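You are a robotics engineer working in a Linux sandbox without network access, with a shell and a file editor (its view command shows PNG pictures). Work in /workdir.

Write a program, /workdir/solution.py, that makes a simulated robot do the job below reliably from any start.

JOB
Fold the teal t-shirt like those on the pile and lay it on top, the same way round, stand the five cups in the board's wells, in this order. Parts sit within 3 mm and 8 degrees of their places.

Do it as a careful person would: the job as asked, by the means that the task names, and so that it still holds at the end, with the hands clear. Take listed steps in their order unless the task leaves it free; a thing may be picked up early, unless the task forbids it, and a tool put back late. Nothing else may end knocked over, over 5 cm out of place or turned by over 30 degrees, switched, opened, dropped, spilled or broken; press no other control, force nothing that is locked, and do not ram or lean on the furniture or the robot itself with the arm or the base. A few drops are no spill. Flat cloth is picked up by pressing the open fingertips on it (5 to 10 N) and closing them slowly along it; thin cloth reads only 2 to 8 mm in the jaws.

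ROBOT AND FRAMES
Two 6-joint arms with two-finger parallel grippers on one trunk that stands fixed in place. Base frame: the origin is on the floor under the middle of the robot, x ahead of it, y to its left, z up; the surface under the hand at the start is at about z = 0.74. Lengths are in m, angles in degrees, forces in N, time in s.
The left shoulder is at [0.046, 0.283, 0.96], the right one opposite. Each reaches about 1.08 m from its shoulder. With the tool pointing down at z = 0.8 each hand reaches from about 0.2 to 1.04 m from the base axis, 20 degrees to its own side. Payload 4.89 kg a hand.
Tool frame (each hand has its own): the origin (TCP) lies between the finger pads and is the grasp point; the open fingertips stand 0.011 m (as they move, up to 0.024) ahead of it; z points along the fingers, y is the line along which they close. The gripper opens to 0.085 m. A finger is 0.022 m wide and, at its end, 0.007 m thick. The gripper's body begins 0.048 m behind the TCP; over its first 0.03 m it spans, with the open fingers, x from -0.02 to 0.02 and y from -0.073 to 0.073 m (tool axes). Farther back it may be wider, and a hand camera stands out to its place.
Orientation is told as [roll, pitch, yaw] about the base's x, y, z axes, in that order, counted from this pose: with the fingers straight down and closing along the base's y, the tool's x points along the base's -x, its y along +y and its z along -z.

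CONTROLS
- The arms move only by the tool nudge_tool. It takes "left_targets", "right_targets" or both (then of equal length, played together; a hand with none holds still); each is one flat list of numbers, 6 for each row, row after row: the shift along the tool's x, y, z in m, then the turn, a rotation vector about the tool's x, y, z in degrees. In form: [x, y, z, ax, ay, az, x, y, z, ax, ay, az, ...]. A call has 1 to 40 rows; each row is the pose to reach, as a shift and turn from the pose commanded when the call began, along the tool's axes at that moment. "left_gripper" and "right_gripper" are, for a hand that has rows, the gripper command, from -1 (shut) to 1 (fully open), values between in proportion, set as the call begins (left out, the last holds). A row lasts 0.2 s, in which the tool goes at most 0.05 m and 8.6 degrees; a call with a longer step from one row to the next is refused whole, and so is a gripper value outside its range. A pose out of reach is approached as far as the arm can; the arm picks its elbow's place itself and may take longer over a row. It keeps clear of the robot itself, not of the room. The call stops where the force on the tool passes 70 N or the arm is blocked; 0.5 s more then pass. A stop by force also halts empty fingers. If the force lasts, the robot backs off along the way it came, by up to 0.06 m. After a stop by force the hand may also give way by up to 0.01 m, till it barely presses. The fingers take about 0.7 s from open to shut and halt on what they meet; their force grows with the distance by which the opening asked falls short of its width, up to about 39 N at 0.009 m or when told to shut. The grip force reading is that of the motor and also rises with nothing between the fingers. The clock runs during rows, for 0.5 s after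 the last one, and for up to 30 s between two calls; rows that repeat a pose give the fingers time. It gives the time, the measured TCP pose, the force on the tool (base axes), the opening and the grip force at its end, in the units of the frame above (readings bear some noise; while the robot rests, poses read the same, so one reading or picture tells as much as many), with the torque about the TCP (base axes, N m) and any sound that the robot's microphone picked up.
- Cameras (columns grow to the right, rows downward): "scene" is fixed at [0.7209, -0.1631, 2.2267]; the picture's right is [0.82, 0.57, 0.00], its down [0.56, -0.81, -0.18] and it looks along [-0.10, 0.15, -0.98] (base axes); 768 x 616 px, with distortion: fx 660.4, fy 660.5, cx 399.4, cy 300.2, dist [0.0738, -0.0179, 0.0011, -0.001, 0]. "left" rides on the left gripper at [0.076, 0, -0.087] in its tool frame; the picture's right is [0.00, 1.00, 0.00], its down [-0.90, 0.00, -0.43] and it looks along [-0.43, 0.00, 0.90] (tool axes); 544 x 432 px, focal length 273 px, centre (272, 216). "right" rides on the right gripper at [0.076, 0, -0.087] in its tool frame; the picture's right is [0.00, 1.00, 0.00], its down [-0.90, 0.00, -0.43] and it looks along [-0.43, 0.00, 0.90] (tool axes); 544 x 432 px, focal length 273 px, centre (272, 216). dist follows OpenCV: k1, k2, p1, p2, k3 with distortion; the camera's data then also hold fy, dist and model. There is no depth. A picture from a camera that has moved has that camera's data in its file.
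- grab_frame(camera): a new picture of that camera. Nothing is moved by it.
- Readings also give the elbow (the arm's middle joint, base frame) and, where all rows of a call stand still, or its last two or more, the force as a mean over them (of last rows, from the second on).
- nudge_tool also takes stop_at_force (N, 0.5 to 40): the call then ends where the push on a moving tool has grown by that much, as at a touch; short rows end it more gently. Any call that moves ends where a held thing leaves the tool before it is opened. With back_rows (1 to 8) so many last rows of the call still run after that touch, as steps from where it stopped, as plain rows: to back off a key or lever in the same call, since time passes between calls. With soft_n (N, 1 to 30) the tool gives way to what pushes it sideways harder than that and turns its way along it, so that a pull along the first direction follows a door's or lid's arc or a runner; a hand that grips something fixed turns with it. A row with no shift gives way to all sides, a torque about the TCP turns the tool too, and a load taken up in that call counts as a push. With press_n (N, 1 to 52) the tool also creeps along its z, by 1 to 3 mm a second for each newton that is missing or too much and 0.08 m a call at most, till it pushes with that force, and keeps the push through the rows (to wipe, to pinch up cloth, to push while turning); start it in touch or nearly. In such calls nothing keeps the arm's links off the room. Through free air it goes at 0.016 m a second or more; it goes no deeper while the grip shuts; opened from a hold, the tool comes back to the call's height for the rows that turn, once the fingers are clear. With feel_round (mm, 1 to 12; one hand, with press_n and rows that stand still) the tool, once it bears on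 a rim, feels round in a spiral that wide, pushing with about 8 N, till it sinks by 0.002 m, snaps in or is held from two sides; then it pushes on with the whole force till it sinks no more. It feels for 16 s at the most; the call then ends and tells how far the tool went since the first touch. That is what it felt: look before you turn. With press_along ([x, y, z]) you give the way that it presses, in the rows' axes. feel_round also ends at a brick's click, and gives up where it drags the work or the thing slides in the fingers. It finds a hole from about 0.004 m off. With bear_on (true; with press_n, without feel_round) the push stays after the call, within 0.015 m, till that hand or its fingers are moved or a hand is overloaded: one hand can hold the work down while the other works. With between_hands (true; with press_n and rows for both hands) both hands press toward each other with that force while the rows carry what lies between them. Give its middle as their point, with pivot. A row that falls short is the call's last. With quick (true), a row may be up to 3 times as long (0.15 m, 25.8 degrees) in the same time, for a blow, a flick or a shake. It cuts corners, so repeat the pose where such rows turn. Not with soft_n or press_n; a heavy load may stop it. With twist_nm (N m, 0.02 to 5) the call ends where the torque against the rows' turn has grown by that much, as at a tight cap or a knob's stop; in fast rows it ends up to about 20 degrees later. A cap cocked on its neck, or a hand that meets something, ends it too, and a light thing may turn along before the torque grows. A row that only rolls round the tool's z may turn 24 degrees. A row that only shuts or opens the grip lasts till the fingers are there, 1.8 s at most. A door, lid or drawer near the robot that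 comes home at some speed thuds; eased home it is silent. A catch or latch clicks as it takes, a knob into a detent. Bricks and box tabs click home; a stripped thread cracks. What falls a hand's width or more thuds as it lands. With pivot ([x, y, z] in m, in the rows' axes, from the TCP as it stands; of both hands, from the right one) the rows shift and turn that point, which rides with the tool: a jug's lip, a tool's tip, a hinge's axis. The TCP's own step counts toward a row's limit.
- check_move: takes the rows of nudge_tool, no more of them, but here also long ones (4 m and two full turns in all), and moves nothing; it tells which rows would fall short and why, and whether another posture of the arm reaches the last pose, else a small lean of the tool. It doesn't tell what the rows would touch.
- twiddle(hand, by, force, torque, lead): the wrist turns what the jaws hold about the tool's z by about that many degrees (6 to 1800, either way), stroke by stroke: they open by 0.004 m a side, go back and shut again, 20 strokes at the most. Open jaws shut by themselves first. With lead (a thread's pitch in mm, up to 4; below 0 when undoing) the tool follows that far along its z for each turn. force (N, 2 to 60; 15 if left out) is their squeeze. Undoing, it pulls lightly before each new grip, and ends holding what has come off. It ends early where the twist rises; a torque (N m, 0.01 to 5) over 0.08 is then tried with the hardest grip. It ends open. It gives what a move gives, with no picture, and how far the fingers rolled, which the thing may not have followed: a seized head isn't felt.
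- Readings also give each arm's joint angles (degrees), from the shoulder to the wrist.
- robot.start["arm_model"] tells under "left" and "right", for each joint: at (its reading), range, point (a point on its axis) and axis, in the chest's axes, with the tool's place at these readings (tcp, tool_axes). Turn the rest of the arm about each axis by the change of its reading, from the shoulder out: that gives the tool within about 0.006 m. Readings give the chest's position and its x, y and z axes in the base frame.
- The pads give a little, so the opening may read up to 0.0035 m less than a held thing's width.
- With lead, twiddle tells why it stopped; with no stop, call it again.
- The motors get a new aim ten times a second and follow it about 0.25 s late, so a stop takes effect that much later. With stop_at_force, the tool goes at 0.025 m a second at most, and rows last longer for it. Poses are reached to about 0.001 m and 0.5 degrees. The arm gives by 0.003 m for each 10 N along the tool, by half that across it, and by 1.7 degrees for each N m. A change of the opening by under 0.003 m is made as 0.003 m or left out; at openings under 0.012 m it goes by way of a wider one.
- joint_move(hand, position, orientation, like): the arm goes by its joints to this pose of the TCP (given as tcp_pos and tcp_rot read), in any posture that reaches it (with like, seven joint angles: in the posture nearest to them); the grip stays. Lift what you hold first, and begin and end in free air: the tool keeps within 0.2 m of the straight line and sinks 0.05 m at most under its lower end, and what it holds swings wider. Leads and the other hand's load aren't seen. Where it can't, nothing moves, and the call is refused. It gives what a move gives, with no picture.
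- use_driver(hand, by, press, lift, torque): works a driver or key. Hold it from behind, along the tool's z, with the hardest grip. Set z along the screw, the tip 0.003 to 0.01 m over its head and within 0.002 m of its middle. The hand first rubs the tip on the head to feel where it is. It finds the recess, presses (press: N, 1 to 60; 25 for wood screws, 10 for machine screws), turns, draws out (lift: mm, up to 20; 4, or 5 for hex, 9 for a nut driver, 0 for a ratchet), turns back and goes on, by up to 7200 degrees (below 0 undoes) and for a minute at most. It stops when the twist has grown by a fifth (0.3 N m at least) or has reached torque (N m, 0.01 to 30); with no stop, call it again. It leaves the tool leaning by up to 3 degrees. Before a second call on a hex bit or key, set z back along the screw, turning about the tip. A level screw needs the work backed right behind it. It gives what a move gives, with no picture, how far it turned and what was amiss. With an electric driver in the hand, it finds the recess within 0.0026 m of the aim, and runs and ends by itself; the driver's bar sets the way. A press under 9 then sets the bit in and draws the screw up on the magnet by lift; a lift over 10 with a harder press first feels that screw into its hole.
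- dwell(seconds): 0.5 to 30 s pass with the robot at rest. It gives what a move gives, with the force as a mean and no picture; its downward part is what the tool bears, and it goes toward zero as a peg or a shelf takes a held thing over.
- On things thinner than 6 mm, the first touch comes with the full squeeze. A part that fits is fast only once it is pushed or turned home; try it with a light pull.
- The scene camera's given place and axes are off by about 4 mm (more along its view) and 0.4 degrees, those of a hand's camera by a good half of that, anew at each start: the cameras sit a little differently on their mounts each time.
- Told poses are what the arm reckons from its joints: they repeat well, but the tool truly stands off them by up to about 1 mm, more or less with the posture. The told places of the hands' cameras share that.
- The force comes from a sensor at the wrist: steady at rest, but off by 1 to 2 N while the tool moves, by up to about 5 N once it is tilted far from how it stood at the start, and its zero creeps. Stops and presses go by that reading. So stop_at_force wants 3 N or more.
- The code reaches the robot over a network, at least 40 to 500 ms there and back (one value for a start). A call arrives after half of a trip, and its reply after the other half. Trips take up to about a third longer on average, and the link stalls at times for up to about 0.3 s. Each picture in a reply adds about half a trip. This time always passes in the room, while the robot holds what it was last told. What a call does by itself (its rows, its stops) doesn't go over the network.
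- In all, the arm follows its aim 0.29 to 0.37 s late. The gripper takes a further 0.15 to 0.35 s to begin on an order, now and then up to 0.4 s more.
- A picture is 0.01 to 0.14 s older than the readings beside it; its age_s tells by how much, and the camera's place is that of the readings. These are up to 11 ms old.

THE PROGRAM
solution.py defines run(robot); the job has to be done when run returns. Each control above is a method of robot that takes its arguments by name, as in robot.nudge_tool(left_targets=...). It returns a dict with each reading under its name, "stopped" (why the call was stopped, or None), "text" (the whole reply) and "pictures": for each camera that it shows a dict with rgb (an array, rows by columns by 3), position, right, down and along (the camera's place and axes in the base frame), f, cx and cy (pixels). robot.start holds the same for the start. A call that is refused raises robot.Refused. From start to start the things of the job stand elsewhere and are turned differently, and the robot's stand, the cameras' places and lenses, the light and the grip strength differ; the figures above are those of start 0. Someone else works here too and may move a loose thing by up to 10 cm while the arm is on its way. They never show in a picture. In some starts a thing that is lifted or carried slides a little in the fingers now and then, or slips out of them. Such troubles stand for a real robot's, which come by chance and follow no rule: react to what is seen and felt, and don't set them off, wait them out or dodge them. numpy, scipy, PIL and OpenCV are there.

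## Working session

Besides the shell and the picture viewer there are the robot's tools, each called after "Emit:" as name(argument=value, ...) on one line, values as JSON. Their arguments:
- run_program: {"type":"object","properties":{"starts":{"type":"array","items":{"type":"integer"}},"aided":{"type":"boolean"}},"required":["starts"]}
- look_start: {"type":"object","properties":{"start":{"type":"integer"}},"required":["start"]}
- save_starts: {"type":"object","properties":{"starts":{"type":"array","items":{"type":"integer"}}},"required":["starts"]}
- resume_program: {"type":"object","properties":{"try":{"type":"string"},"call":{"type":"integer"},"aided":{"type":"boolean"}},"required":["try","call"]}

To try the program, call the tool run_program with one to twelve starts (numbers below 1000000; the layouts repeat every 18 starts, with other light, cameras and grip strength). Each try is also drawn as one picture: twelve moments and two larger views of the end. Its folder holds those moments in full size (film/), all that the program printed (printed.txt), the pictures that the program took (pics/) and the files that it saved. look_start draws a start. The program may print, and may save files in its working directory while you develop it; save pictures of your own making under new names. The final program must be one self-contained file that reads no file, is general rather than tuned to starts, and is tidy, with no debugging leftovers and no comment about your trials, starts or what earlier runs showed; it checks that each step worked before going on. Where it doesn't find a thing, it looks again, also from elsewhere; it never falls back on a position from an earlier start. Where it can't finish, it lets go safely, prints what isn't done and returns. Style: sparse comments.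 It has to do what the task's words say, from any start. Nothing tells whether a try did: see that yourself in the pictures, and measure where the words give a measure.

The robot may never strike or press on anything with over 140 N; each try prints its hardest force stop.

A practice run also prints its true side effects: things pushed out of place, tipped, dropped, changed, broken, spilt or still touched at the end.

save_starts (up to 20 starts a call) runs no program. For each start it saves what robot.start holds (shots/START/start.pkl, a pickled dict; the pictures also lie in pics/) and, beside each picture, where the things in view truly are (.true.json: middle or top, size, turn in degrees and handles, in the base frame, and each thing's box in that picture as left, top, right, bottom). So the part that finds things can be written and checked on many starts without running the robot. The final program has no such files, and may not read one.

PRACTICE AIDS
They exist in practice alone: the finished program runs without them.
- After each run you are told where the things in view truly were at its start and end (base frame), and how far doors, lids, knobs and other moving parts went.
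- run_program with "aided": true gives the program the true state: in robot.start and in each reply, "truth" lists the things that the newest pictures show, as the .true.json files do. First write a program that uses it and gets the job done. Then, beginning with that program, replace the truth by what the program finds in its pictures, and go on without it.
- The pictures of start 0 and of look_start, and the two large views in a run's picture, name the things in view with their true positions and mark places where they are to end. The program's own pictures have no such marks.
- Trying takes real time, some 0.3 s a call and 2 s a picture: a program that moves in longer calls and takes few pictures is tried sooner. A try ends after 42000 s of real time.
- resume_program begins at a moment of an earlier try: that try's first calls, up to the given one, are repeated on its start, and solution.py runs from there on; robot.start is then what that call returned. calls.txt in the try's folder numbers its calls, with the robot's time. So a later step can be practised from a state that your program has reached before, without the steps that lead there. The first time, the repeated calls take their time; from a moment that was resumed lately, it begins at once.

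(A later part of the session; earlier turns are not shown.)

```bash
cd /workdir && ls && wc -l src/*.py && cat src/a_geom.py src/b_view.py
```

```text
__pycache__
arms.py
dev
lay.py
mk.sh
mks.sh
mont.py
pics
rep.py
runs
shots
solution.py
src
start0
t1.py
t10.py
t11.py
t12.py
t2.py
t3.py
t4.py
t5.py
t6.py
t7.py
t8.py
t9.py
top.py
tv.py
v
   83 src/a_geom.py
  278 src/b_view.py
  158 src/c_rig.py
   93 src/d_scene.py
  176 src/e_cups.py
  284 src/f_cloth.py
 1072 total
"""Folds the t-shirt, lays it on the pile, then stands the five cups in the board's wells."""
import itertools

import cv2
import numpy as np
from scipy.ndimage import map_coordinates
from scipy.optimize import minimize
from scipy.spatial.transform import Rotation

TABLE = 0.74
UP = np.array([0.0, 0.0, 1.0])
DOWN = np.diag([-1.0, 1.0, -1.0])
SIDES = {"left": 1, "right": -1}


def mirrored(half):
    return np.array(half + [(u, -v) for u, v in half[::-1] if v], float)


# Flat things are (x, y, heading); their own coordinates are u along the heading and v to its left.
SHIRT = mirrored([(0, 0), (-0.004, 0.03), (-0.018, 0.053), (0.023, 0.142), (0.092, 0.26), (0.184, 0.203),
                  (0.166, 0.1665), (0.434, 0.1665)])
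FOLDED = mirrored([(0.093, 0), (0.096, 0.028), (0.106, 0.048), (0.085, 0.09), (-0.106, 0.083), (-0.113, 0.05)])
PILE_HALF, PILE_TOP = (0.115, 0.095), 0.782
CUP_HALF, PLINTH, CUP_TALL = 0.015, 0.017, 0.062
PLINTH_POINTS = np.array(list(itertools.product((-0.0147, 0.0147), (-0.0147, 0.0147), (0, PLINTH))))
BOWL_POINTS = np.array([(r * np.cos(a), r * np.sin(a), z) for a in np.radians(range(0, 360, 24))
                        for z, r in ((0.033, 0.005), (0.04, 0.0105), (0.049, 0.0135), (0.063, 0.015))])
BOARD_HALF, WELL_PITCH = (0.138, 0.027), 0.052
WELL_HALF, FELT_HALF, WELL_FLOOR, WELL_RIM = 0.0162, 0.0151, 0.754, 0.76


class Trouble(Exception):
    pass


def spin(x=0.0, y=0.0, z=0.0):
    return Rotation.from_rotvec([x, y, z], degrees=True).as_matrix()


def turn_of(R):
    return Rotation.from_matrix(R).as_rotvec(degrees=True)


def unit(v):
    return np.asarray(v, float) / np.linalg.norm(v)


def heading(deg):
    return np.array([np.cos(np.radians(deg)), np.sin(np.radians(deg)), 0.0])


def bearing(v):
    return np.degrees(np.arctan2(v[1], v[0]))


def wrap(deg, period=360):
    return (deg + period / 2) % period - period / 2


def apart(a, b):
    return float(np.hypot(a[0] - b[0], a[1] - b[1]))


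def place(thing, uv, z=TABLE):
    """From a thing's own coordinates to the base frame."""
    uv = np.asarray(uv, float)
    return (np.array([thing[0], thing[1], z]) + uv[..., :1] * heading(thing[2])
            + uv[..., 1:2] * heading(thing[2] + 90))


def local(thing, pts):
    d = np.asarray(pts, float)[..., :2] - np.asarray(thing[:2])
    return np.stack([d @ heading(thing[2])[:2], d @ heading(thing[2] + 90)[:2]], -1)


def box(a, b):
    return np.array([(a, b), (-a, b), (-a, -b), (a, -b)])


def outside(thing, half, pts):
    """How far points lie outside a thing's rectangle."""
    return np.linalg.norm(np.maximum(np.abs(local(thing, pts)) - half, 0), axis=-1)


# Seeing

class View:
    """A hand camera's picture as colour layers that can be sampled at places in the room."""

    def __init__(self, picture, hand, shift, opening):
        self.hand = hand
        self.camera = dict(picture, position=np.asarray(picture["position"]) + hand[1] @ shift)
        r, g, b = np.log(cv2.GaussianBlur(picture["rgb"].astype(np.float32), (0, 0), 0.7) + 8).transpose(2, 0, 1)
        rows, cols = np.indices(r.shape)
        x, y = np.abs(cols - picture["cx"]) / picture["f"], (rows - picture["cy"]) / picture["f"]
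        free = (y < 0.04 + 0.8 * opening) | (y < 0.6) & (x < 3.7 * opening - 0.015) | (y < 0.42) & (x > 0.45 + 0.8 * y)
        table = free & (b > np.percentile(b[free], 75))
        red, yellow = (tint - np.median(tint[table]) for tint in (r - g, g - b))
        self.yellow = np.clip(2 * yellow - 0.4, 0, 1)
        layers = {"teal": np.clip(((g + b) / 2 - r) / 0.4, 0, 1), "gold": np.clip((red + yellow) / 0.6, 0, 1),
                  "yellow": self.yellow, "red": red, "wood": np.clip(red / 0.3, 0, 1), "dark": -g}
        self.layers = {name: np.where(free, layer, np.nan) for name, layer in layers.items()} | {"pad": -g}

    def pixels(self, pts, shift=0.0):
        cam = self.camera
        d = np.asarray(pts, float) - cam["position"] - shift
        depth = np.maximum(d @ cam["along"], 1e-3)[..., None]
        return cam["f"] * np.stack([d @ cam["right"], d @ cam["down"]], -1) / depth + (cam["cx"] - 0.5, cam["cy"] - 0.5)

    def sample(self, layer, px):
        return map_coordinates(self.layers[layer], [px[..., 1], px[..., 0]], order=1, cval=np.nan)

    def at(self, layer, pts):
        return self.sample(layer, self.pixels(pts))

    def hide(self, layer, pts):
        cv2.fillConvexPoly(self.layers[layer], np.round(hull(self.pixels(pts))).astype(np.int32), np.nan)

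    def steps(self, layer, edge, gap):
        """The layer's drop from inside to outside along an edge, and each sample's weight."""
        px, normal, weight = edge
        drop = self.sample(layer, px - gap * normal) - self.sample(layer, px + gap * normal)
        return np.nan_to_num(drop), weight * np.isfinite(drop)

    def contrast(self, layer, edge, gap, cap=np.inf):
        drop, weight = self.steps(layer, edge, gap)
        return np.clip(drop, -cap, cap) @ weight / max(weight.sum(), 0.5 * edge[2].sum())


def hull(px):
    return cv2.convexHull(px.reshape(-1, 2).astype(np.float32))[:, 0].astype(float)


def border(polygon, count=8, sides=slice(None)):
    """Sample points, outward normals and weights along the sides of a polygon."""
    step = np.roll(polygon, -1, 0) - polygon
    sense = np.sign(np.sum(polygon[:, 0] * step[:, 1] - polygon[:, 1] * step[:, 0]))
    polygon, step = polygon[sides], step[sides]
    length = np.linalg.norm(step, axis=1) + 1e-9
    px = polygon[:, None] + step[:, None] * ((np.arange(count) + 0.5) / count)[:, None]
    normal = sense * step[:, ::-1] * [1, -1] / length[:, None]
    return px.reshape(-1, 2), normal.repeat(count, 0), length.repeat(count)


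def joined(edges):
    return tuple(np.concatenate(part) for part in zip(*edges))


def fit(score, guess, scale, gaps):
    """Maximise score(parameters, gap) from coarse gaps to fine."""
    x, scale = np.array(guess, float), np.array(scale, float)
    for gap in gaps:
        simplex = np.vstack([np.zeros(len(x)), np.eye(len(x))]) * gap
        best = minimize(lambda d: -score(x + d * scale, gap), simplex[0], method="Nelder-Mead",
                        options=dict(initial_simplex=simplex, xatol=0.03 * gap, fatol=1e-3, maxfev=150))
        x = x + best.x * scale
    return x, -best.fun


def mount_shift(views, width):
    """The camera's offset on its mount, from where the finger pads show."""
    pad = np.array([(0.011, 0.001, -0.035), (0.011, 0.001, 0), (0.011, 0, 0), (-0.011, 0, 0),
                    (-0.011, 0, -0.023)]) + [0, width / 2, 0.0098]

    def score(shift, gap):
        total = 0
        for view in views:
            tcp, R = view.hand
            edges = [border(view.pixels(tcp + pad * [1, m, 1] @ R.T, R @ shift), 10, [0, 2, 3]) for m in (1, -1)]
            total += view.contrast("pad", joined(edges), gap, 0.6)
        return total / len(views)

    grid = itertools.product(*[np.arange(-0.008, 0.009, 0.004)] * 3)
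    return fit(score, max(map(np.array, grid), key=lambda s: score(s, 6)), [0.0005] * 3, (5, 2.5, 1))


CELL = 0.005
GRID = np.stack(np.meshgrid(np.arange(0.25, 1.35, CELL), np.arange(-0.9, 0.9, CELL), 0.0, indexing="ij"), -1)[:, :, 0]


def evidence(views, layer, z, grid=GRID):
    """A layer seen from above: 1 for it, -1 against it, 0 where nothing is seen."""
    maps = np.array([view.at(layer, grid + z * UP) for view in views])
    seen = np.isfinite(maps).sum(0)
    return np.where(seen > 0, 2 * np.nansum(maps, 0) / np.maximum(seen, 1) - 1, 0).astype(np.float32)


def painted(polygon, origin, shape):
    corners = np.round((polygon[:, 1::-1] - origin[1::-1]) / CELL).astype(np.int32)
    return cv2.fillPoly(np.zeros(shape, np.uint8), [corners], 1)


def search(signs, outline, angles=range(-180, 180, 6)):
    """Where an outline best matches a map of evidence."""
    half = int(np.linalg.norm(outline, axis=1).max() / CELL) + 5
    found = []
    for angle in angles:
        inner = painted(place((0, 0, angle), outline), np.full(2, -half * CELL), (2 * half + 1,) * 2)
        kernel = 2.0 * inner - cv2.dilate(inner, np.ones((7, 7), np.uint8))
        match = cv2.filter2D(signs, -1, kernel / np.abs(kernel).sum(), borderType=cv2.BORDER_CONSTANT)
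        i = np.unravel_index(match.argmax(), match.shape)
        found.append((match[i], (*GRID[i][:2], angle)))
    return max(found)[1]


def fit_outline(views, layer, outline, guess, z, sides=slice(None)):
    """Fit a flat thing's outline; a side that faces the camera shows down to the table."""
    middles, normals, _ = border(place(guess, outline)[:, :2], 1)
    drops = [(np.sum((v.camera["position"][:2] - middles) * normals, 1) > 0) * (z - TABLE) for v in views]

    def score(pose, gap):
        total = seen = whole = 0
        for view, drop in zip(views, drops):
            top, foot = (border(view.pixels(place(pose, outline, h)), 10, sides) for h in (z, (z + 3 * TABLE) / 4))
            px = np.where(drop[sides].repeat(10)[:, None] > 0, foot[0], top[0])
            step, weight = view.steps(layer, (px, *top[1:]), gap)
            total, seen, whole = total + step @ weight, seen + weight.sum(), whole + top[2].sum()
        return total / max(seen, 0.7 * whole / len(views))
    return fit(score, guess, (0.002, 0.002, 0.4), (10, 5, 2.5, 1.5))


def patch(spot, half, cell=0.002):
    span = np.arange(-half, half, cell)
    return np.stack(np.meshgrid(spot[0] + span, spot[1] + span, 0.0, indexing="ij"), -1)[:, :, 0]


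def cloth_points(view, spot, z):
    """Points that cover the piece of cloth nearest to the spot."""
    grid = patch(spot, 0.4)
    mask = (evidence([view], "teal", z, grid) > 0.05).astype(np.uint8)
    mask = cv2.morphologyEx(mask, cv2.MORPH_OPEN, np.ones((3, 3), np.uint8))
    pieces = [c for c in cv2.findContours(mask, cv2.RETR_EXTERNAL, cv2.CHAIN_APPROX_NONE)[0] if cv2.contourArea(c) > 3000]
    if not pieces:
        raise Trouble("the shirt is not in sight")
    piece = max(pieces, key=lambda c: cv2.pointPolygonTest(c, (len(grid) / 2, len(grid) / 2), True))
    return grid[cv2.drawContours(np.zeros_like(mask), [piece], 0, 1, -1) > 0]


def squared(points, guess):
    """A frame on the middle of a folded garment's near edge, and the garment's length and width."""
    uv = local(guess, points)
    us = np.linspace(*np.percentile(uv[:, 0], [10, 85]), 12)
    spans = np.array([np.percentile(uv[np.abs(uv[:, 0] - u) < 0.004, 1], [0, 100]) for u in us])
    slope, offset = np.polyfit(us, spans.mean(1), 1)
    frame = (*place(guess, (0, offset))[:2], guess[2] + bearing((1, slope)))
    uv = local(frame, points)
    near, far = np.percentile(uv[np.abs(np.abs(uv[:, 1]) - 0.055) < 0.015, 0], [0.5, 99.5])
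    return np.array([*place(frame, (near, 0))[:2], frame[2]]), far - near, np.ptp(uv[:, 1])


def cloth_change(before, after, spot):
    """The share of the table around a spot that has gained or lost its cloth between two views."""
    old, new = (evidence([view], "teal", spot[2], patch(spot, 0.06)) for view in (before, after))
    return np.sum(old * new < -0.3) / max(np.sum(old * new != 0), 1000)


def cup_edges(view, cup, lying=False, z=TABLE):
    """The borders of a cup's bowl and of what shows of its plinth. A lying cup's bowl points along its heading."""
    R = spin(z=cup[2]) @ spin(y=90 * lying)
    foot = np.array([*cup[:2], z + CUP_HALF * lying]) - PLINTH / 2 * lying * R[:, 2]
    bowl, plinth = (hull(view.pixels(foot + part @ R.T)) for part in (BOWL_POINTS, PLINTH_POINTS))
    px, normal, weight = border(plinth, 8)
    middles, out, _ = border(bowl, 1)
    clear = (px @ out.T - np.sum(middles * out, 1)).max(1)
    return border(bowl, 2), (px, normal, weight * np.clip(clear / 2, 0, 1) + 1e-6)


def fit_cup(view, bowl, lying=False):
    """Fit a cup whose bowl shows where that of a cup standing at this place would."""
    def parts(cup, gap):
        edges = cup_edges(view, cup, lying)
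        return view.contrast("gold", edges[0], gap), view.contrast("dark", edges[1], gap, 0.6) / 0.6

    ray = (*bowl[:2], TABLE + 0.054) - view.camera["position"]
    pixel = np.linalg.norm(ray) / view.camera["f"]
    scale = (pixel, pixel, (1500 if lying else 3500) * pixel)
    if lying:
        low = bowl[:2] - ray[:2] / ray[2] * (0.054 - CUP_HALF)
        seeds = [(*(low - 0.043 * heading(a)[:2]), a) for a in range(0, 360, 10)]
    else:
        rough = fit(lambda cup, gap: parts(cup, gap)[0], (*bowl[:2], 0), scale, (4, 2))[0]
        seeds = [(*rough[:2], a) for a in range(0, 90, 10)]
    seed = max(seeds, key=lambda cup: sum(parts(cup, 2 + lying)))
    cup = fit(lambda c, gap: sum(parts(c, gap)), seed, scale, (4, 2, 1.2)[not lying:])[0]
    return cup, np.sqrt(np.prod(np.maximum(parts(cup, 2), 0)))


def distinct(fits):
    kept = []
    for found in sorted(fits, key=lambda f: -f[1]):
        if all(apart(found[0], other[0]) > 0.028 for other in kept):
            kept.append(found)
    return kept


def find_bowls(view):
    def ring(size):
        samples = np.array([view.at("gold", GRID + size * heading(a) + (TABLE + 0.054) * UP) for a in range(0, 360, 30)])
        return np.nan_to_num(samples, nan=0.4).mean(0, dtype=np.float32)
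    match = ring(0.009) - ring(0.024)
    peaks = np.argwhere((match > 0.4) & (match == cv2.dilate(match, np.ones((5, 5), np.uint8))))
    return [GRID[tuple(i)] for i in sorted(peaks, key=lambda i: -match[tuple(i)])[:14]]


def find_cups(view, wanted=lambda spot: True):
    """(cup, score, whether it lies) for each cup in sight."""
    found = []
    for bowl in filter(wanted, find_bowls(view)):
        fits = [(*fit_cup(view, bowl), False)]
        if fits[0][1] < 0.75:
            fits.append((*fit_cup(view, bowl, True), True))
        found.append(max(fits, key=lambda f: f[1]))
    return distinct([f for f in found if f[1] > 0.5])


def foot_row(view):
    """The picture row where the golden foot of a held cup begins."""
    row, col = int(view.camera["cy"]) + 30, int(view.camera["cx"])
    return int(np.argmax(view.yellow[row:, col - 6:col + 6].mean(1) > 0.6))


def well_at(board, i):
    return np.array([*place(board, ((i - 2) * WELL_PITCH, 0))[:2], board[2]])


def well_edge(view, well):
    """The part of a well's red floor that shows past its rim."""
    floor, rim = (hull(view.pixels(place(well, box(half, half), z))).astype(np.float32)
                  for half, z in ((FELT_HALF, WELL_FLOOR), (WELL_HALF, WELL_RIM)))
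    area, shown = cv2.intersectConvexConvex(floor, rim)
    return border(shown[:, 0].astype(float) if area > 1 else floor.astype(float), 6)


def fit_wells(view, guess, wells):
    def score(board, gap):
        return view.contrast("red", joined([well_edge(view, well_at(board, i)) for i in wells]), gap, 0.5)
    pixel = np.linalg.norm(view.camera["position"] - (*guess[:2], TABLE)) / view.camera["f"]
    return fit(score, guess, (pixel, pixel, 500 * pixel), (5, 2.5, 1.2))


def felt_shows(view, well):
    """The share of a well's floor that shows red."""
    spots = np.array(list(itertools.product((-0.007, 0, 0.007), repeat=2)))
    return np.mean(np.nan_to_num(view.at("red", place(well, spots, WELL_FLOOR))) > 0.65)


def bowl_shows(view, well):
    """How well a bowl shows just where that of a cup standing in the well would."""
    return view.contrast("yellow", cup_edges(view, well, z=WELL_FLOOR)[0], 3)


def find_board(views):
    outline = box(*BOARD_HALF)
    board, score = fit_outline(views, "wood", outline, search(evidence(views, "wood", 0.75), outline), 0.753)
    board[2] = wrap(board[2], 180)
    slid = [np.array([*place(board, (u, 0))[:2], board[2]]) for u in np.arange(-0.02, 0.021, 0.002)]
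    wells = [[well_at(b, i) for i in range(5)] for b in slid]
    marks = [sum(max(v.contrast("red", well_edge(v, w), 3, 0.5), bowl_shows(v, w)) for w in row for v in views)
             for row in wells]
    return slid[np.argmax(marks)], score
```

```bash
cd /workdir && cat src/c_rig.py src/d_scene.py
```

```text
# Moving. A pose is (TCP position, tool axes).

SHOULDER = {"left": np.array([0.06, 0.42, 0.96]), "right": np.array([0.06, -0.42, 0.96])}
PARKED = {side: (np.array([0.48, 0.52 * m, 1.0]), DOWN) for side, m in SIDES.items()}
LENS = np.array([0.076, 0.0, -0.087])
TIP, OPEN, CRUISE, FULL_STRETCH = 0.024, 0.085, 0.89, 0.8


def tool(yaw=0.0, lean=0.0):
    """Fingers down, leant so that they point along the yaw."""
    return spin(z=yaw) @ spin(y=-lean) @ DOWN


def at_tip(tip, R):
    """The pose that has the lowest corner of the shut fingertips at the height of tip."""
    return tip - TIP * R[:, 2] + 0.011 * abs(R[2, 0]) * UP, R


def moved(pose, by):
    return pose[0] + by, pose[1]


def tilt_and_yaw(R):
    axis = np.cross(-UP, R[:, 2])
    sine = np.linalg.norm(axis)
    tilt = axis / max(sine, 1e-9) * np.degrees(np.arctan2(sine, -R[2, 2]))
    return np.array([tilt[0], tilt[1], bearing((spin(*tilt).T @ R @ DOWN)[:, 0])])


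def blend(a, b, t):
    x, y, yaw = (1 - t) * tilt_and_yaw(a[1]) + t * tilt_and_yaw(b[1])
    return a[0] + t * (b[0] - a[0]), spin(x, y) @ tool(yaw)


def stretch(side, pose):
    """The distance from shoulder to wrist that the pose needs."""
    p, R = pose
    wrist = p - 0.242 * R[:, 2] - SHOULDER[side]
    out = heading(bearing(wrist) + SIDES[side] * np.degrees(np.arcsin(min(1, 0.134 / np.hypot(*wrist[:2])))))
    wrist = wrist - 0.1 * unit(np.cross(R[:, 2], np.cross(UP, out)))
    return np.hypot(wrist @ out, wrist[2])


def reaches(side, poses):
    return all(stretch(side, pose) <= FULL_STRETCH for pose in poses)


def raised(side, pose, z=CRUISE):
    pose = moved(pose, max(0, z - pose[0][2]) * UP)
    while stretch(side, pose) > FULL_STRETCH + 0.005:
        pose = moved(pose, 0.005 * heading(bearing(SHOULDER[side] - pose[0])))
    return pose


def lookout(side, spot, distance, yaw=0.0):
    """The steepest reachable pose that shows the spot clear of the fingers."""
    for tilt in range(0, 60, 3):
        R = tool(yaw, tilt - 11)
        pose = np.array([*spot[:2], TABLE]) - distance * tool(yaw, tilt)[:, 2] - R @ LENS, R
        if stretch(side, pose) < FULL_STRETCH - 0.02:
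            break
    return raised(side, pose)


def room(poses, width, cup):
    """The least gap between a standing cup and the hand, taken as a set of balls."""
    finger = [(width / 2 + 0.002, 0.014, 0.01), (width / 2 + 0.004, -0.005, 0.012),
              (width / 2 + 0.014, -0.03, 0.016), (0.048 + 0.1 * width, -0.062, 0.018)]
    balls = np.array([(0, m * y, z, r) for y, z, r in finger for m in (1, -1)]
                     + [(0, 0, -0.08, 0.036), (0, 0, -0.13, 0.045), (0.076, 0, -0.097, 0.032),
                        (0, 0, -0.19, 0.05), (0, 0, -0.245, 0.062)])
    centres = np.array([p + balls[:, :3] @ R.T for p, R in poses])
    beside = np.maximum(np.linalg.norm(centres[..., :2] - cup[:2], axis=-1) - 0.017, 0)
    above = np.maximum(centres[..., 2] - TABLE - CUP_TALL, 0)
    return (np.hypot(beside, above) - balls[:, 3]).min()


class Rig:
    def __init__(self, robot):
        self.robot, self.last = robot, robot.start
        self.aim = {side: self.pose(side) for side in SIDES}
        self.mount = {side: np.zeros(3) for side in SIDES}

    def pose(self, side):
        R = Rotation.from_euler("xyz", self.last[side + "_tcp_rot"], degrees=True).as_matrix()
        return np.array(self.last[side + "_tcp_pos"], float), R @ DOWN

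    def width(self, side):
        return self.last[side + "_gripper_width"]

    def look(self, side, holding=False):
        return self.view(side, self.robot.grab_frame(camera=side), holding)

    def view(self, side, reply, holding=False):
        return View(reply["pictures"][side], self.pose(side), self.mount[side], 0 if holding else self.width(side))

    def send(self, rows, grip, settled, options):
        args = dict(options)
        for side, poses in rows.items():
            p0, R0 = self.aim[side]
            args[side + "_targets"] = [float(x) for p, R in poses for x in (*(R0.T @ (p - p0)), *turn_of(R0.T @ R))]
            if grip is not None:
                args[side + "_gripper"] = float(np.clip(2 * grip / OPEN - 1, -1, 1))
        self.last = self.robot.nudge_tool(**args)
        for side, poses in rows.items():
            astray = np.linalg.norm(self.pose(side)[0] - poses[-1][0]) > 0.008
            unsure = settled or astray or self.last["stopped"] or "press_n" in options
            self.aim[side] = self.pose(side) if unsure else poses[-1]
        return self.last["stopped"]

    def follow(self, paths, grip=None, step=0.045, turn=8.0, hold=0, **options):
        """Run the hands through equally long lists of poses; tells why they stopped early, if they did."""
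        rows, now = {side: [] for side in paths}, {side: self.aim[side] for side in paths}
        for goals in zip(*paths.values()):
            count = 1
            for side, goal in zip(paths, goals):
                x, y, yaw = tilt_and_yaw(goal[1]) - tilt_and_yaw(now[side][1])
                count = max(count, np.linalg.norm(goal[0] - now[side][0]) / step, (np.hypot(x, y) + abs(yaw)) / turn)
            for side, goal in zip(paths, goals):
                rows[side] += [blend(now[side], goal, t) for t in np.linspace(0, 1, int(np.ceil(count)) + 1)[1:]]
                now[side] = goal
        rows = {side: poses + poses[-1:] * hold for side, poses in rows.items()}
        total = max(map(len, rows.values()))
        for i in range(0, total, 40):
            part = {side: poses[i:i + 40] for side, poses in rows.items()}
            stopped = self.send(part, grip if i == 0 else None, hold and i + 40 >= total, options)
            if stopped:
                return stopped
        return None

    def go(self, goals, **options):
        return self.follow({side: [pose] for side, pose in goals.items()}, **options)

    def shift(self, sides, by, **options):
        return self.go({side: moved(self.aim[side], by) for side in sides}, **options)

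    def grip(self, sides, width):
        self.shift(sides, np.zeros(3), grip=width, hold=1)

    def travel(self, goals, grip=None, gently=False):
        """Go up, across and down, clear of all that stands on the table."""
        if any(self.aim[side][0][2] < CRUISE - 0.01 for side in goals):
            self.go({side: raised(side, self.aim[side]) for side in goals})
        over = {side: raised(side, pose) for side, pose in goals.items()}
        pace = {} if gently else dict(step=0.11, turn=22.0, quick=True)
        stopped = self.go(over, grip=grip, hold=1, **pace)
        if not stopped and any(np.linalg.norm(over[side][0] - goals[side][0]) > 0.001 for side in goals):
            stopped = self.go(goals, hold=1)
        return stopped

    def park(self, *sides):
        self.travel({side: PARKED[side] for side in sides}, OPEN)

    def look_at(self, side, spot, distance, yaw=0.0):
        self.travel(PARKED | {side: lookout(side, spot, distance, yaw)}, OPEN)
        return self.look(side)


# The table as it is known

LOOKOUTS = [{"left": ((0.72, 0.42), 0.45, 0), "right": ((0.6, -0.36), 0.48, 0)},
            {"left": ((0.76, 0.1), 0.55, -25), "right": ((0.84, -0.3), 0.42, 0)},
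            {"left": ((0.58, 0.4), 0.55, 10), "right": ((0.6, -0.1), 0.45, 25)},
            {"left": ((0.9, 0.4), 0.5, 0), "right": ((0.7, -0.5), 0.45, -20)}]


def posts(thing, half):
    """A rectangular thing as a fence of cup-sized posts."""
    return list(border(place(thing, box(half[0] - 0.017, half[1] - 0.017))[:, :2], 10)[0])


class Scene:
    def __init__(self, rig):
        self.rig = rig
        self.shirt = self.pile = self.board = None
        self.cups, self.cloth = [], np.zeros((0, 3))
        self.bounds = None

    def tour(self):
        """Yield the views that have been gathered, after each pair of lookouts."""
        views = []
        for stop in LOOKOUTS:
            self.rig.travel({side: lookout(side, *stop[side]) for side in SIDES}, OPEN)
            views += [self.rig.look(side) for side in SIDES]
            if len(views) > 2:
                yield views

    def calibrate(self):
        rig = self.rig
        first = {side: rig.view(side, rig.robot.start) for side in SIDES}
        rig.travel({side: lookout(side, *LOOKOUTS[0][side]) for side in SIDES}, OPEN)
        for side in SIDES:
            shift, score = mount_shift([first[side], rig.look(side)], rig.width(side))
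            if score > 0.3:
                rig.mount[side] = shift

    def survey(self):
        self.calibrate()
        for views in self.tour():
            cloth = evidence(views, "teal", TABLE)
            self.shirt, shirt_score = fit_outline(views, "teal", SHIRT, search(cloth, SHIRT), TABLE + 0.002)
            cloth = evidence(views, "teal", PILE_TOP)
            cloth[painted(place(self.shirt, SHIRT), GRID[0, 0], cloth.shape) > 0] = -1
            self.pile, pile_score = fit_outline(views[1::2], "teal", FOLDED, search(cloth, FOLDED), PILE_TOP - 0.004)
            self.board, board_score = find_board(views[::2])
            self.cups = self.loose_cups(views[1::2])[:5]
            if min(shirt_score, pile_score, board_score) > 0.3 and len(self.cups) == 5:
                break
        if min(shirt_score, pile_score) < 0.25:
            raise Trouble("the flat shirt or its pile is not in sight")
        if board_score < 0.3:
            self.board = None
        known = np.array([*place(self.shirt, SHIRT)[:, :2], *posts(self.pile, PILE_HALF), *(c[:2] for c in self.cups)])
        self.bounds = known.min(0), known.max(0)

    def find_pile(self, top=PILE_TOP):
        """Look at the pile from above, and again if it has moved."""
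        for distance in (0.4, 0.4, 0.5):
            view = self.rig.look_at("right", self.pile, distance, self.pile[2])
            cloth = evidence([view], "teal", top)
            cloth[outside(self.pile, PILE_HALF, GRID) > 0.11] = 0
            guess = search(cloth, FOLDED, self.pile[2] + np.arange(-40, 41, 5))
            pile, score = fit_outline([view], "teal", FOLDED, guess, top - 0.004)
            if score > 0.3:
                near, self.pile = apart(pile, self.pile) < 0.04, pile
                if near:
                    return view
        raise Trouble("the pile is not in sight")

    def loose_cups(self, views):
        fits = distinct([found for view in views for found in find_cups(view)])
        return [cup for cup, _, _ in fits if outside(self.pile, PILE_HALF, cup) > 0.005
                and (self.board is None or outside(self.board, BOARD_HALF, cup) > 0.005)]

    def obstacles(self, but=None):
        cups = [cup for cup in self.cups if but is None or apart(cup, but) > 0.028]
        return cups + posts(self.pile, PILE_HALF) + ([] if self.board is None else posts(self.board, BOARD_HALF))

    def free_spot(self, wish, cup, allowed=lambda spot: True):
        """The nearest place to the wish, among the things seen, that leaves room for a hand around a cup."""
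        low, high = self.bounds
        spots = np.array(list(itertools.product(*(np.arange(a + 0.01, b, 0.015) for a, b in zip(low, high)))))
        others = np.array([other[:2] for other in [*self.obstacles(cup), *self.cloth[::40]]])
        gaps = np.linalg.norm(spots[:, None] - others, axis=2).min(1)
        spots = spots[(gaps > 0.075) & (outside(self.pile, PILE_HALF, spots) > 0)]
        for spot in sorted(spots, key=lambda s: apart(s, wish)):
            if reaches("right", [at_tip(np.array([*spot, CRUISE]), tool())]) and allowed(spot):
                return spot
        raise Trouble("there is no free place for a cup")
```

```bash
cd /workdir && cat src/f_cloth.py; cat dev/note.py dev/t_cloth.py dev/var.py; cat mks.sh
```

```text
# The shirt

SIDE_LINE, SIDE_TAPER = 0.089, 0.012
SLEEVE_GRIP, SLEEVE_WIPE = (0.004, 0.024), 0.0
SIDE_OPEN, END_OPEN, EDGE_OPEN = 0.028, 0.03, 0.038
END_GRIP, END_HEIGHT, END_WIPE = 0.022, 0.016, 0.0
PUSH_LEAN, HEM_LIMIT = 10, 0.88
HALF_SHORT, CARRY_GRIP = 0.02, 0.045
HEM_GRIPS = [(0.405, 25, 10), (0.405, 25, 25), (0.405, 32, 35), (0.405, 40, 42), (0.39, 42, 44), (0.375, 42, 45),
             (0.36, 46, 45), (0.35, 46, 45)]
LIFT = [(0.024, 0.05, 16), (0.064, 0.13, 16), (0.124, 0.21, 25), (0.144, 0.295, 35)]
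LAY = [(0.12, 0.26, 55), (0.19, 0.245, 70), (0.19, 0.2, 70), (0.17, 0.16, 66), (0.12, 0.11, 57), (0.06, 0.055, 50),
       (0.03, 0.03, 45), (0.012, 0.016, 45)]


def crosswise(side, yaw, pitch, lean):
    """A hand that closes along the yaw, points inward by lean and ahead by pitch."""
    return spin(z=yaw) @ spin(y=-pitch) @ tool(-90 * SIDES[side], lean)


def arc(start, end, height, turned, count=10):
    """The poses that carry a fingertip over an arch; start is (tip, tool axes)."""
    tip, R = start
    return [at_tip(tip + (end - tip) * (1 - np.cos(np.pi * t)) / 2 + height * np.sin(np.pi * t) * UP,
                   blend(start, (tip, turned), t)[1]) for t in np.linspace(0, 1, count + 1)[1:]]


def side_line(u):
    return SIDE_LINE + SIDE_TAPER * u


def carrying(frame, z, steps):
    """Both hands' poses on the fold's edge, for steps of (distance along the frame, height, pitch)."""
    paths = {side: [] for side in SIDES}
    for (u, up, pitch), (side, m) in itertools.product(steps, SIDES.items()):
        R = crosswise(side, frame[2], pitch, 30)
        paths[side].append((place(frame, (u, m * (CARRY_GRIP + 0.004)), z + up) - TIP * R[:, 2], R))
    return paths


def laying(pile):
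    return carrying((*place(pile, (-PILE_HALF[0], 0))[:2], pile[2]), PILE_TOP, LAY)


def swung(pile, way, turn):
    """The pile after it has gone so far to its left along a bend."""
    return np.array([*(place(pile, (0, 0)) + way * heading(pile[2] + 90 + turn / 2))[:2], pile[2] + turn])


def pushing(pile, way, turn, lean):
    """The right hand's poses and opening that swing the pile with both fingertips on its side."""
    side = "right" if way > 0 else "left"
    stations = [(0, 0.02)] + [(t, 0) for t in np.linspace(0, 1, 9)] + [(1, 0.02)]
    for pitch, width in ((0, 0.06), (6, 0.06), (12, 0.055), (16, 0.045), (20, 0.038), (23, 0.033)):
        poses = []
        for t, gap in stations:
            there = swung(pile, t * way, t * turn)
            R = crosswise(side, there[2], pitch, lean)
            uv = 0.008 * np.radians(turn) / way, SIDES[side] * (PILE_HALF[1] + 0.011 + gap)
            poses.append(at_tip(place(there, uv, TABLE + 0.002 + (width / 2 + 0.007) * abs(R[2, 1])), R))
        if reaches("right", poses):
            return poses, width
    return None


def plan_push(pile):
    """The shortest swing (way, turn) that brings the pile's far end within both hands' reach."""
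    for way, bend in itertools.product(np.arange(0, 0.28, 0.01), (0, 60, 110, 160, 210, -60)):
        if all(reaches(side, path) for side, path in laying(swung(pile, way, bend * way)).items()):
            if not way:
                return 0, 0
            way, turn = way + 0.01, bend * (way + 0.01)
            if pushing(pile, way, turn, 0) and pushing(swung(pile, way, turn), -way, -turn, PUSH_LEAN):
                return way, turn
    raise Trouble("the pile is out of reach")


class Shirt:
    def __init__(self, rig, scene, cups):
        self.rig, self.scene, self.cups = rig, scene, cups
        self.frame, self.view = scene.shirt, None

    def look(self, u, distance, z):
        """The points that the shirt covers, seen from above the given place on its axis."""
        spot, pile = place(self.frame, (u, 0)), self.scene.pile
        self.view = self.rig.look_at("left", spot, distance, self.frame[2])
        self.view.hide("teal", [place(pile, box(*np.add(PILE_HALF, 0.004)), h) for h in (TABLE, PILE_TOP)])
        self.scene.cloth = cloth_points(self.view, spot, z)
        return self.scene.cloth

    def make_room(self, paths, width):
        poses = [pose for path in paths.values() for pose in path]
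        self.cups.clear_away(lambda cup, margin: room(poses, width, cup) < 0.004 + margin)

    def holds(self, sides):
        return all(self.rig.width(side) > 0.001 for side in sides)

    def pinch(self, grips, width):
        """Pinch up the cloth at each (tip, tool axes); tells whether every hand has it."""
        rig = self.rig
        poses = {side: at_tip(*grip) for side, grip in grips.items()}
        self.make_room({side: [pose] for side, pose in poses.items()}, width)
        if rig.travel({side: moved(pose, 0.075 * UP) for side, pose in poses.items()}, width):
            return False
        change = [cloth_change(self.view, rig.look(side), tip) for side, (tip, _) in grips.items()]
        note("change", np.round(change, 2))
        if max(change) > 0.25 or rig.go({side: moved(pose, 0.009 * UP) for side, pose in poses.items()}):
            return False
        press = dict(press_n=7, press_along=unit(sum(-R[2] for _, R in grips.values())).tolist())
        rig.go(poses, **press)
        rig.shift(grips, np.zeros(3), grip=0, **press)
        note("pinch", [rig.width(side) for side in grips])
        return self.holds(grips)

    def release(self, wipes, width):
        """Open the fingers a little and draw each hand off the cloth."""
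        self.rig.grip(wipes, width)
        self.rig.go({side: moved(self.rig.aim[side], wipe) for side, wipe in wipes.items()}, step=0.012)

    def swing(self, m, uv, yaws, leans, roll):
        """The grip, the arch's end, its height and the turned tool that fold a point over the side line."""
        run = 2 * (uv[1] - side_line(uv[0]) - 0.012) - 0.008
        ahead = spin(z=self.frame[2])
        grip = place(self.frame, (uv[0], m * uv[1]), TABLE + 0.002), ahead @ tool(m * yaws[0], leans[0])
        end = place(self.frame, (uv[0], m * (uv[1] - run)), TABLE + 0.014)
        return grip, end, 0.35 * run + 0.003, ahead @ spin(x=m * roll) @ tool(m * yaws[1], leans[1])

    def side_swings(self, m, points):
        """What each hand has to fold in on one side: the hem for the near arm, the sleeve for the other."""
        hem_hand, sleeve_hand = list(SIDES)[::m]
        uv = local(self.frame, points) * (1, m)
        swings = {}
        u, v = max(uv[uv[:, 0] < 0.3], key=lambda p: p[1])
        if v > side_line(u) + 0.03:
            inset = min(SLEEVE_GRIP[1], (v - side_line(u)) / 3)
            swings[sleeve_hand] = self.swing(m, (u + inset * SLEEVE_GRIP[0] / SLEEVE_GRIP[1], v - inset), (30, -5), (37, 28), 25)
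        v = np.max(uv[np.abs(uv[:, 0] - 0.36) < 0.03, 1], initial=0)
        if v > side_line(0.36) + 0.04:
            for u, lean, yaw in HEM_GRIPS:
                swings[hem_hand] = self.swing(m, (u, v - 0.017), (-yaw, -yaw), (lean, lean), 0)
                grip, end, _, turned = swings[hem_hand]
                if reaches(hem_hand, [moved(at_tip(*grip), 0.075 * UP), at_tip(*grip), at_tip(end - (0, 0.035 * m, 0), turned)]):
                    break
        return swings

    def tow(self):
        """How far to draw the shirt to the left, to leave room for the fingers and for the pile."""
        scene = self.scene
        pushed = swung(scene.pile, *plan_push(scene.pile))
        far = min(0.45, HEM_LIMIT + 0.02 - self.frame[0])
        for tow in np.arange(0, 0.12, 0.005):
            hem = place(self.frame, [(u, tow - 0.1665) for u in (0.3, 0.36, 0.42)])
            package = place(self.frame, [(far - u, tow - 0.095) for u in (0, 0.04, 0.08, 0.12)])
            sleeve = place(self.frame, SHIRT[3:8] + (0, tow + 0.012))
            roomy = outside(scene.pile, PILE_HALF, hem).min() > 0.025 and outside(pushed, PILE_HALF, package).min() > 0.025
            if roomy or scene.board is not None and outside(scene.board, BOARD_HALF, sleeve).min() < 0.015:
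                break
        return tow

    def fold_side(self, m, swings, tow):
        rig, inward = self.rig, -m * heading(self.frame[2] + 90)
        wipes = {side: (0.035 if SIDES[side] == m else SLEEVE_WIPE) * inward for side in swings}
        if self.pinch({side: swing[0] for side, swing in swings.items()}, SIDE_OPEN):
            paths = {side: arc(*swing) for side, swing in swings.items()}
            if tow > 0.005:
                rig.shift(swings, 0.006 * UP - tow * inward, step=0.012)
                paths = {side: [moved(pose, -tow * inward) for pose in path] for side, path in paths.items()}
            rig.follow(paths)
            note("folded", [rig.width(side) for side in swings], rig.last["stopped"])
            self.frame = self.frame - (0.012 + tow) * inward
        self.release(wipes, 0.02)

    def fold_sides(self):
        flat = [slice(None), slice(7, None)]
        for _ in range(6):
            points = self.look(0.22, 0.58, TABLE + 0.004)
            for sides in flat:
                frame, score = fit_outline([self.view], "teal", SHIRT, self.frame, TABLE + 0.002, sides)
                note("frame", np.round(self.frame, 3), np.round(frame, 3), round(score, 2))
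                if score > 0.55:
                    self.frame = frame
                    break
            m, swings = next(((m, s) for m in (1, -1) for s in [self.side_swings(m, points)] if s), (0, None))
            if not swings:
                return points
            self.fold_side(m, swings, self.tow() if m > 0 and len(swings) == 2 else 0)
            flat = [slice(7, None)] if m > 0 else []
        raise Trouble("the shirt's sides are not folded in")

    def fold_in_half(self, points):
        rig = self.rig
        for _ in range(4):
            self.frame, length, width = squared(points, self.frame)
            note("strip", np.round(self.frame, 3), round(length, 3), round(width, 3))
            if length < 0.3:
                return
            ahead = heading(self.frame[2])
            tow = max(0, place(self.frame, (length, 0))[0] - HEM_LIMIT) * ahead
            grips = {side: (place(self.frame, (END_GRIP, 0.06 * m), TABLE + 0.004), crosswise(side, self.frame[2], 0, 20))
                     for side, m in SIDES.items()}
            if self.pinch(grips, END_OPEN):
                rig.shift(grips, 0.012 * UP - tow, step=0.025)
                run = (length - END_GRIP - HALF_SHORT) * ahead + END_HEIGHT * UP
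                rig.follow({side: arc((tip - tow, R), tip - tow + run, 0.13, R, 14) for side, (tip, R) in grips.items()})
                note("halved", [rig.width(side) for side in grips], rig.last["stopped"])
                self.frame = self.frame - tow
            self.release({side: END_WIPE * ahead for side in grips}, 0.022)
            points = self.look(0.26, 0.5, TABLE + 0.008)
        raise Trouble("the shirt is not folded in half")

    def lay_on_pile(self):
        rig, scene = self.rig, self.scene
        lay = laying(scene.pile)
        self.make_room(lay, 0.022)
        for _ in range(3):
            self.frame, length, width = squared(self.look(0.05, 0.4, TABLE + 0.012), self.frame)
            note("package", np.round(self.frame, 3), round(length, 3), round(width, 3))
            if length > 0.29 or width > 0.24:
                raise Trouble("the folded shirt has come apart")
            grips = {side: (place(self.frame, (EDGE_OPEN / 2 - 0.005, m * CARRY_GRIP), TABLE + 0.011),
                            crosswise(side, self.frame[2], 16, 30)) for side, m in SIDES.items()}
            if self.pinch(grips, EDGE_OPEN):
                break
            self.release({side: 0.01 * UP for side in SIDES}, 0.025)
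        else:
            raise Trouble("the folded shirt could not be picked up")
        stopped = (rig.follow(carrying(self.frame, TABLE + 0.002, LIFT))
                   or rig.follow({side: path[:3] for side, path in lay.items()})
                   or rig.follow({side: path[3:] for side, path in lay.items()}, step=0.03))
        held = self.holds(SIDES)
        note("laid", [rig.width(side) for side in SIDES], stopped)
        self.release({side: 0.015 * UP - 0.035 * heading(scene.pile[2]) for side in SIDES}, 0.022)
        if stopped or not held:
            raise Trouble("the shirt was lost on its way to the pile")

    def push_pile(self, way, turn, lean):
        rig, pile = self.rig, self.scene.pile
        plan = pushing(pile, way, turn, lean)
        if plan is None:
            raise Trouble("the pile cannot be pushed")
        poses, width = plan
        sweep = [swung(pile, t * way, t * turn) for t in np.linspace(0, 1, 9)]
        self.cups.clear_away(lambda cup, margin: min(outside(there, PILE_HALF, cup) for there in sweep) < 0.035 + margin
                             or room(poses, width, cup) < 0.004 + margin)
        rig.travel(PARKED | {"right": raised("right", poses[0], poses[0][0][2] + 0.08)}, width)
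        if not rig.follow({"right": [moved(poses[0], 0.03 * UP), poses[0]]}, step=0.005, stop_at_force=6):
            rig.follow({"right": poses[1:]}, step=0.005, stop_at_force=25)
        note("pushed", round(way, 3), round(turn), width, rig.last["stopped"], np.round(sweep[-1], 3))
        self.scene.pile = sweep[-1]

    def fetch_pile(self):
        for _ in range(3):
            way, turn = plan_push(self.scene.pile)
            if not way:
                return
            self.push_pile(way, turn, 0)
            self.scene.find_pile()
            note("pile", np.round(self.scene.pile, 3))
        raise Trouble("the pile is out of reach")

    def return_pile(self, home):
        for _ in range(3):
            pile = self.scene.pile
            turn = wrap(home[2] - pile[2])
            way = (home[:2] - pile[:2]) @ heading(pile[2] + 90 + turn / 2)[:2]
            if abs(way) < 0.015:
                return
            self.push_pile(way, np.clip(turn, -230 * abs(way), 230 * abs(way)), PUSH_LEAN)
            self.scene.find_pile(PILE_TOP + 0.015)
            note("pile", np.round(self.scene.pile, 3), np.round(home, 3))
        raise Trouble("the pile is not back in its place")

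    def fold(self):
        self.fold_in_half(self.fold_sides())
        self.scene.find_pile()
        home = self.scene.pile
        try:
            self.fetch_pile()
            self.lay_on_pile()
            self.scene.cloth = np.zeros((0, 3))
        finally:
            self.return_pile(home)


import os, time, re
T0 = time.time()
START = int(re.findall(r"start(\d+)", os.getcwd())[-1]) if "start" in os.getcwd() else -1
RIG = []
def note(*a):
    print(f"[{RIG[0].last['time_s'] if RIG else 0:.0f}s {time.time()-T0:.0f}w]", *[str(x)[:110] for x in a], flush=True)
def truth_of(reply, name):
    return [t for t in reply.get("truth", []) if t["name"] == name]
VARIANTS = {}
def run(robot):
    rig = Rig(robot); RIG.append(rig)
    scene = Scene(rig)
    scene.survey()
    scene.middle = place(scene.shirt, (0.1, 0))
    globals().update(VARIANTS.get(START, {}))
    note(VARIANTS.get(START))
    cups = Cups(rig, scene)
    try:
        Shirt(rig, scene, cups).fold()
    except Trouble as t:
        note("TROUBLE", t)
    rig.look_at("right", scene.pile, 0.36, scene.pile[2])
    p = scene.pile
    rig.travel({"right": (place(p, (0, -0.24), 0.85), tool(p[2] + 90, 35))})
    print([t.get("top_z") for t in truth_of(robot.grab_frame(camera="right"), "teal t-shirt")])
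for s in (61, 56, 54, 58): VARIANTS[s] = dict(END_WIPE=0.035, END_HEIGHT=0.012, HALF_SHORT=0.03)
for s in (63, 56, 67, 58): VARIANTS[s] = dict(VARIANTS.get(s, {}), SLEEVE_WIPE=0.025)
#!/bin/bash
cd /workdir; cat src/[a-f]_*.py "$@" > solution.py; python3 -m py_compile solution.py && echo built
```

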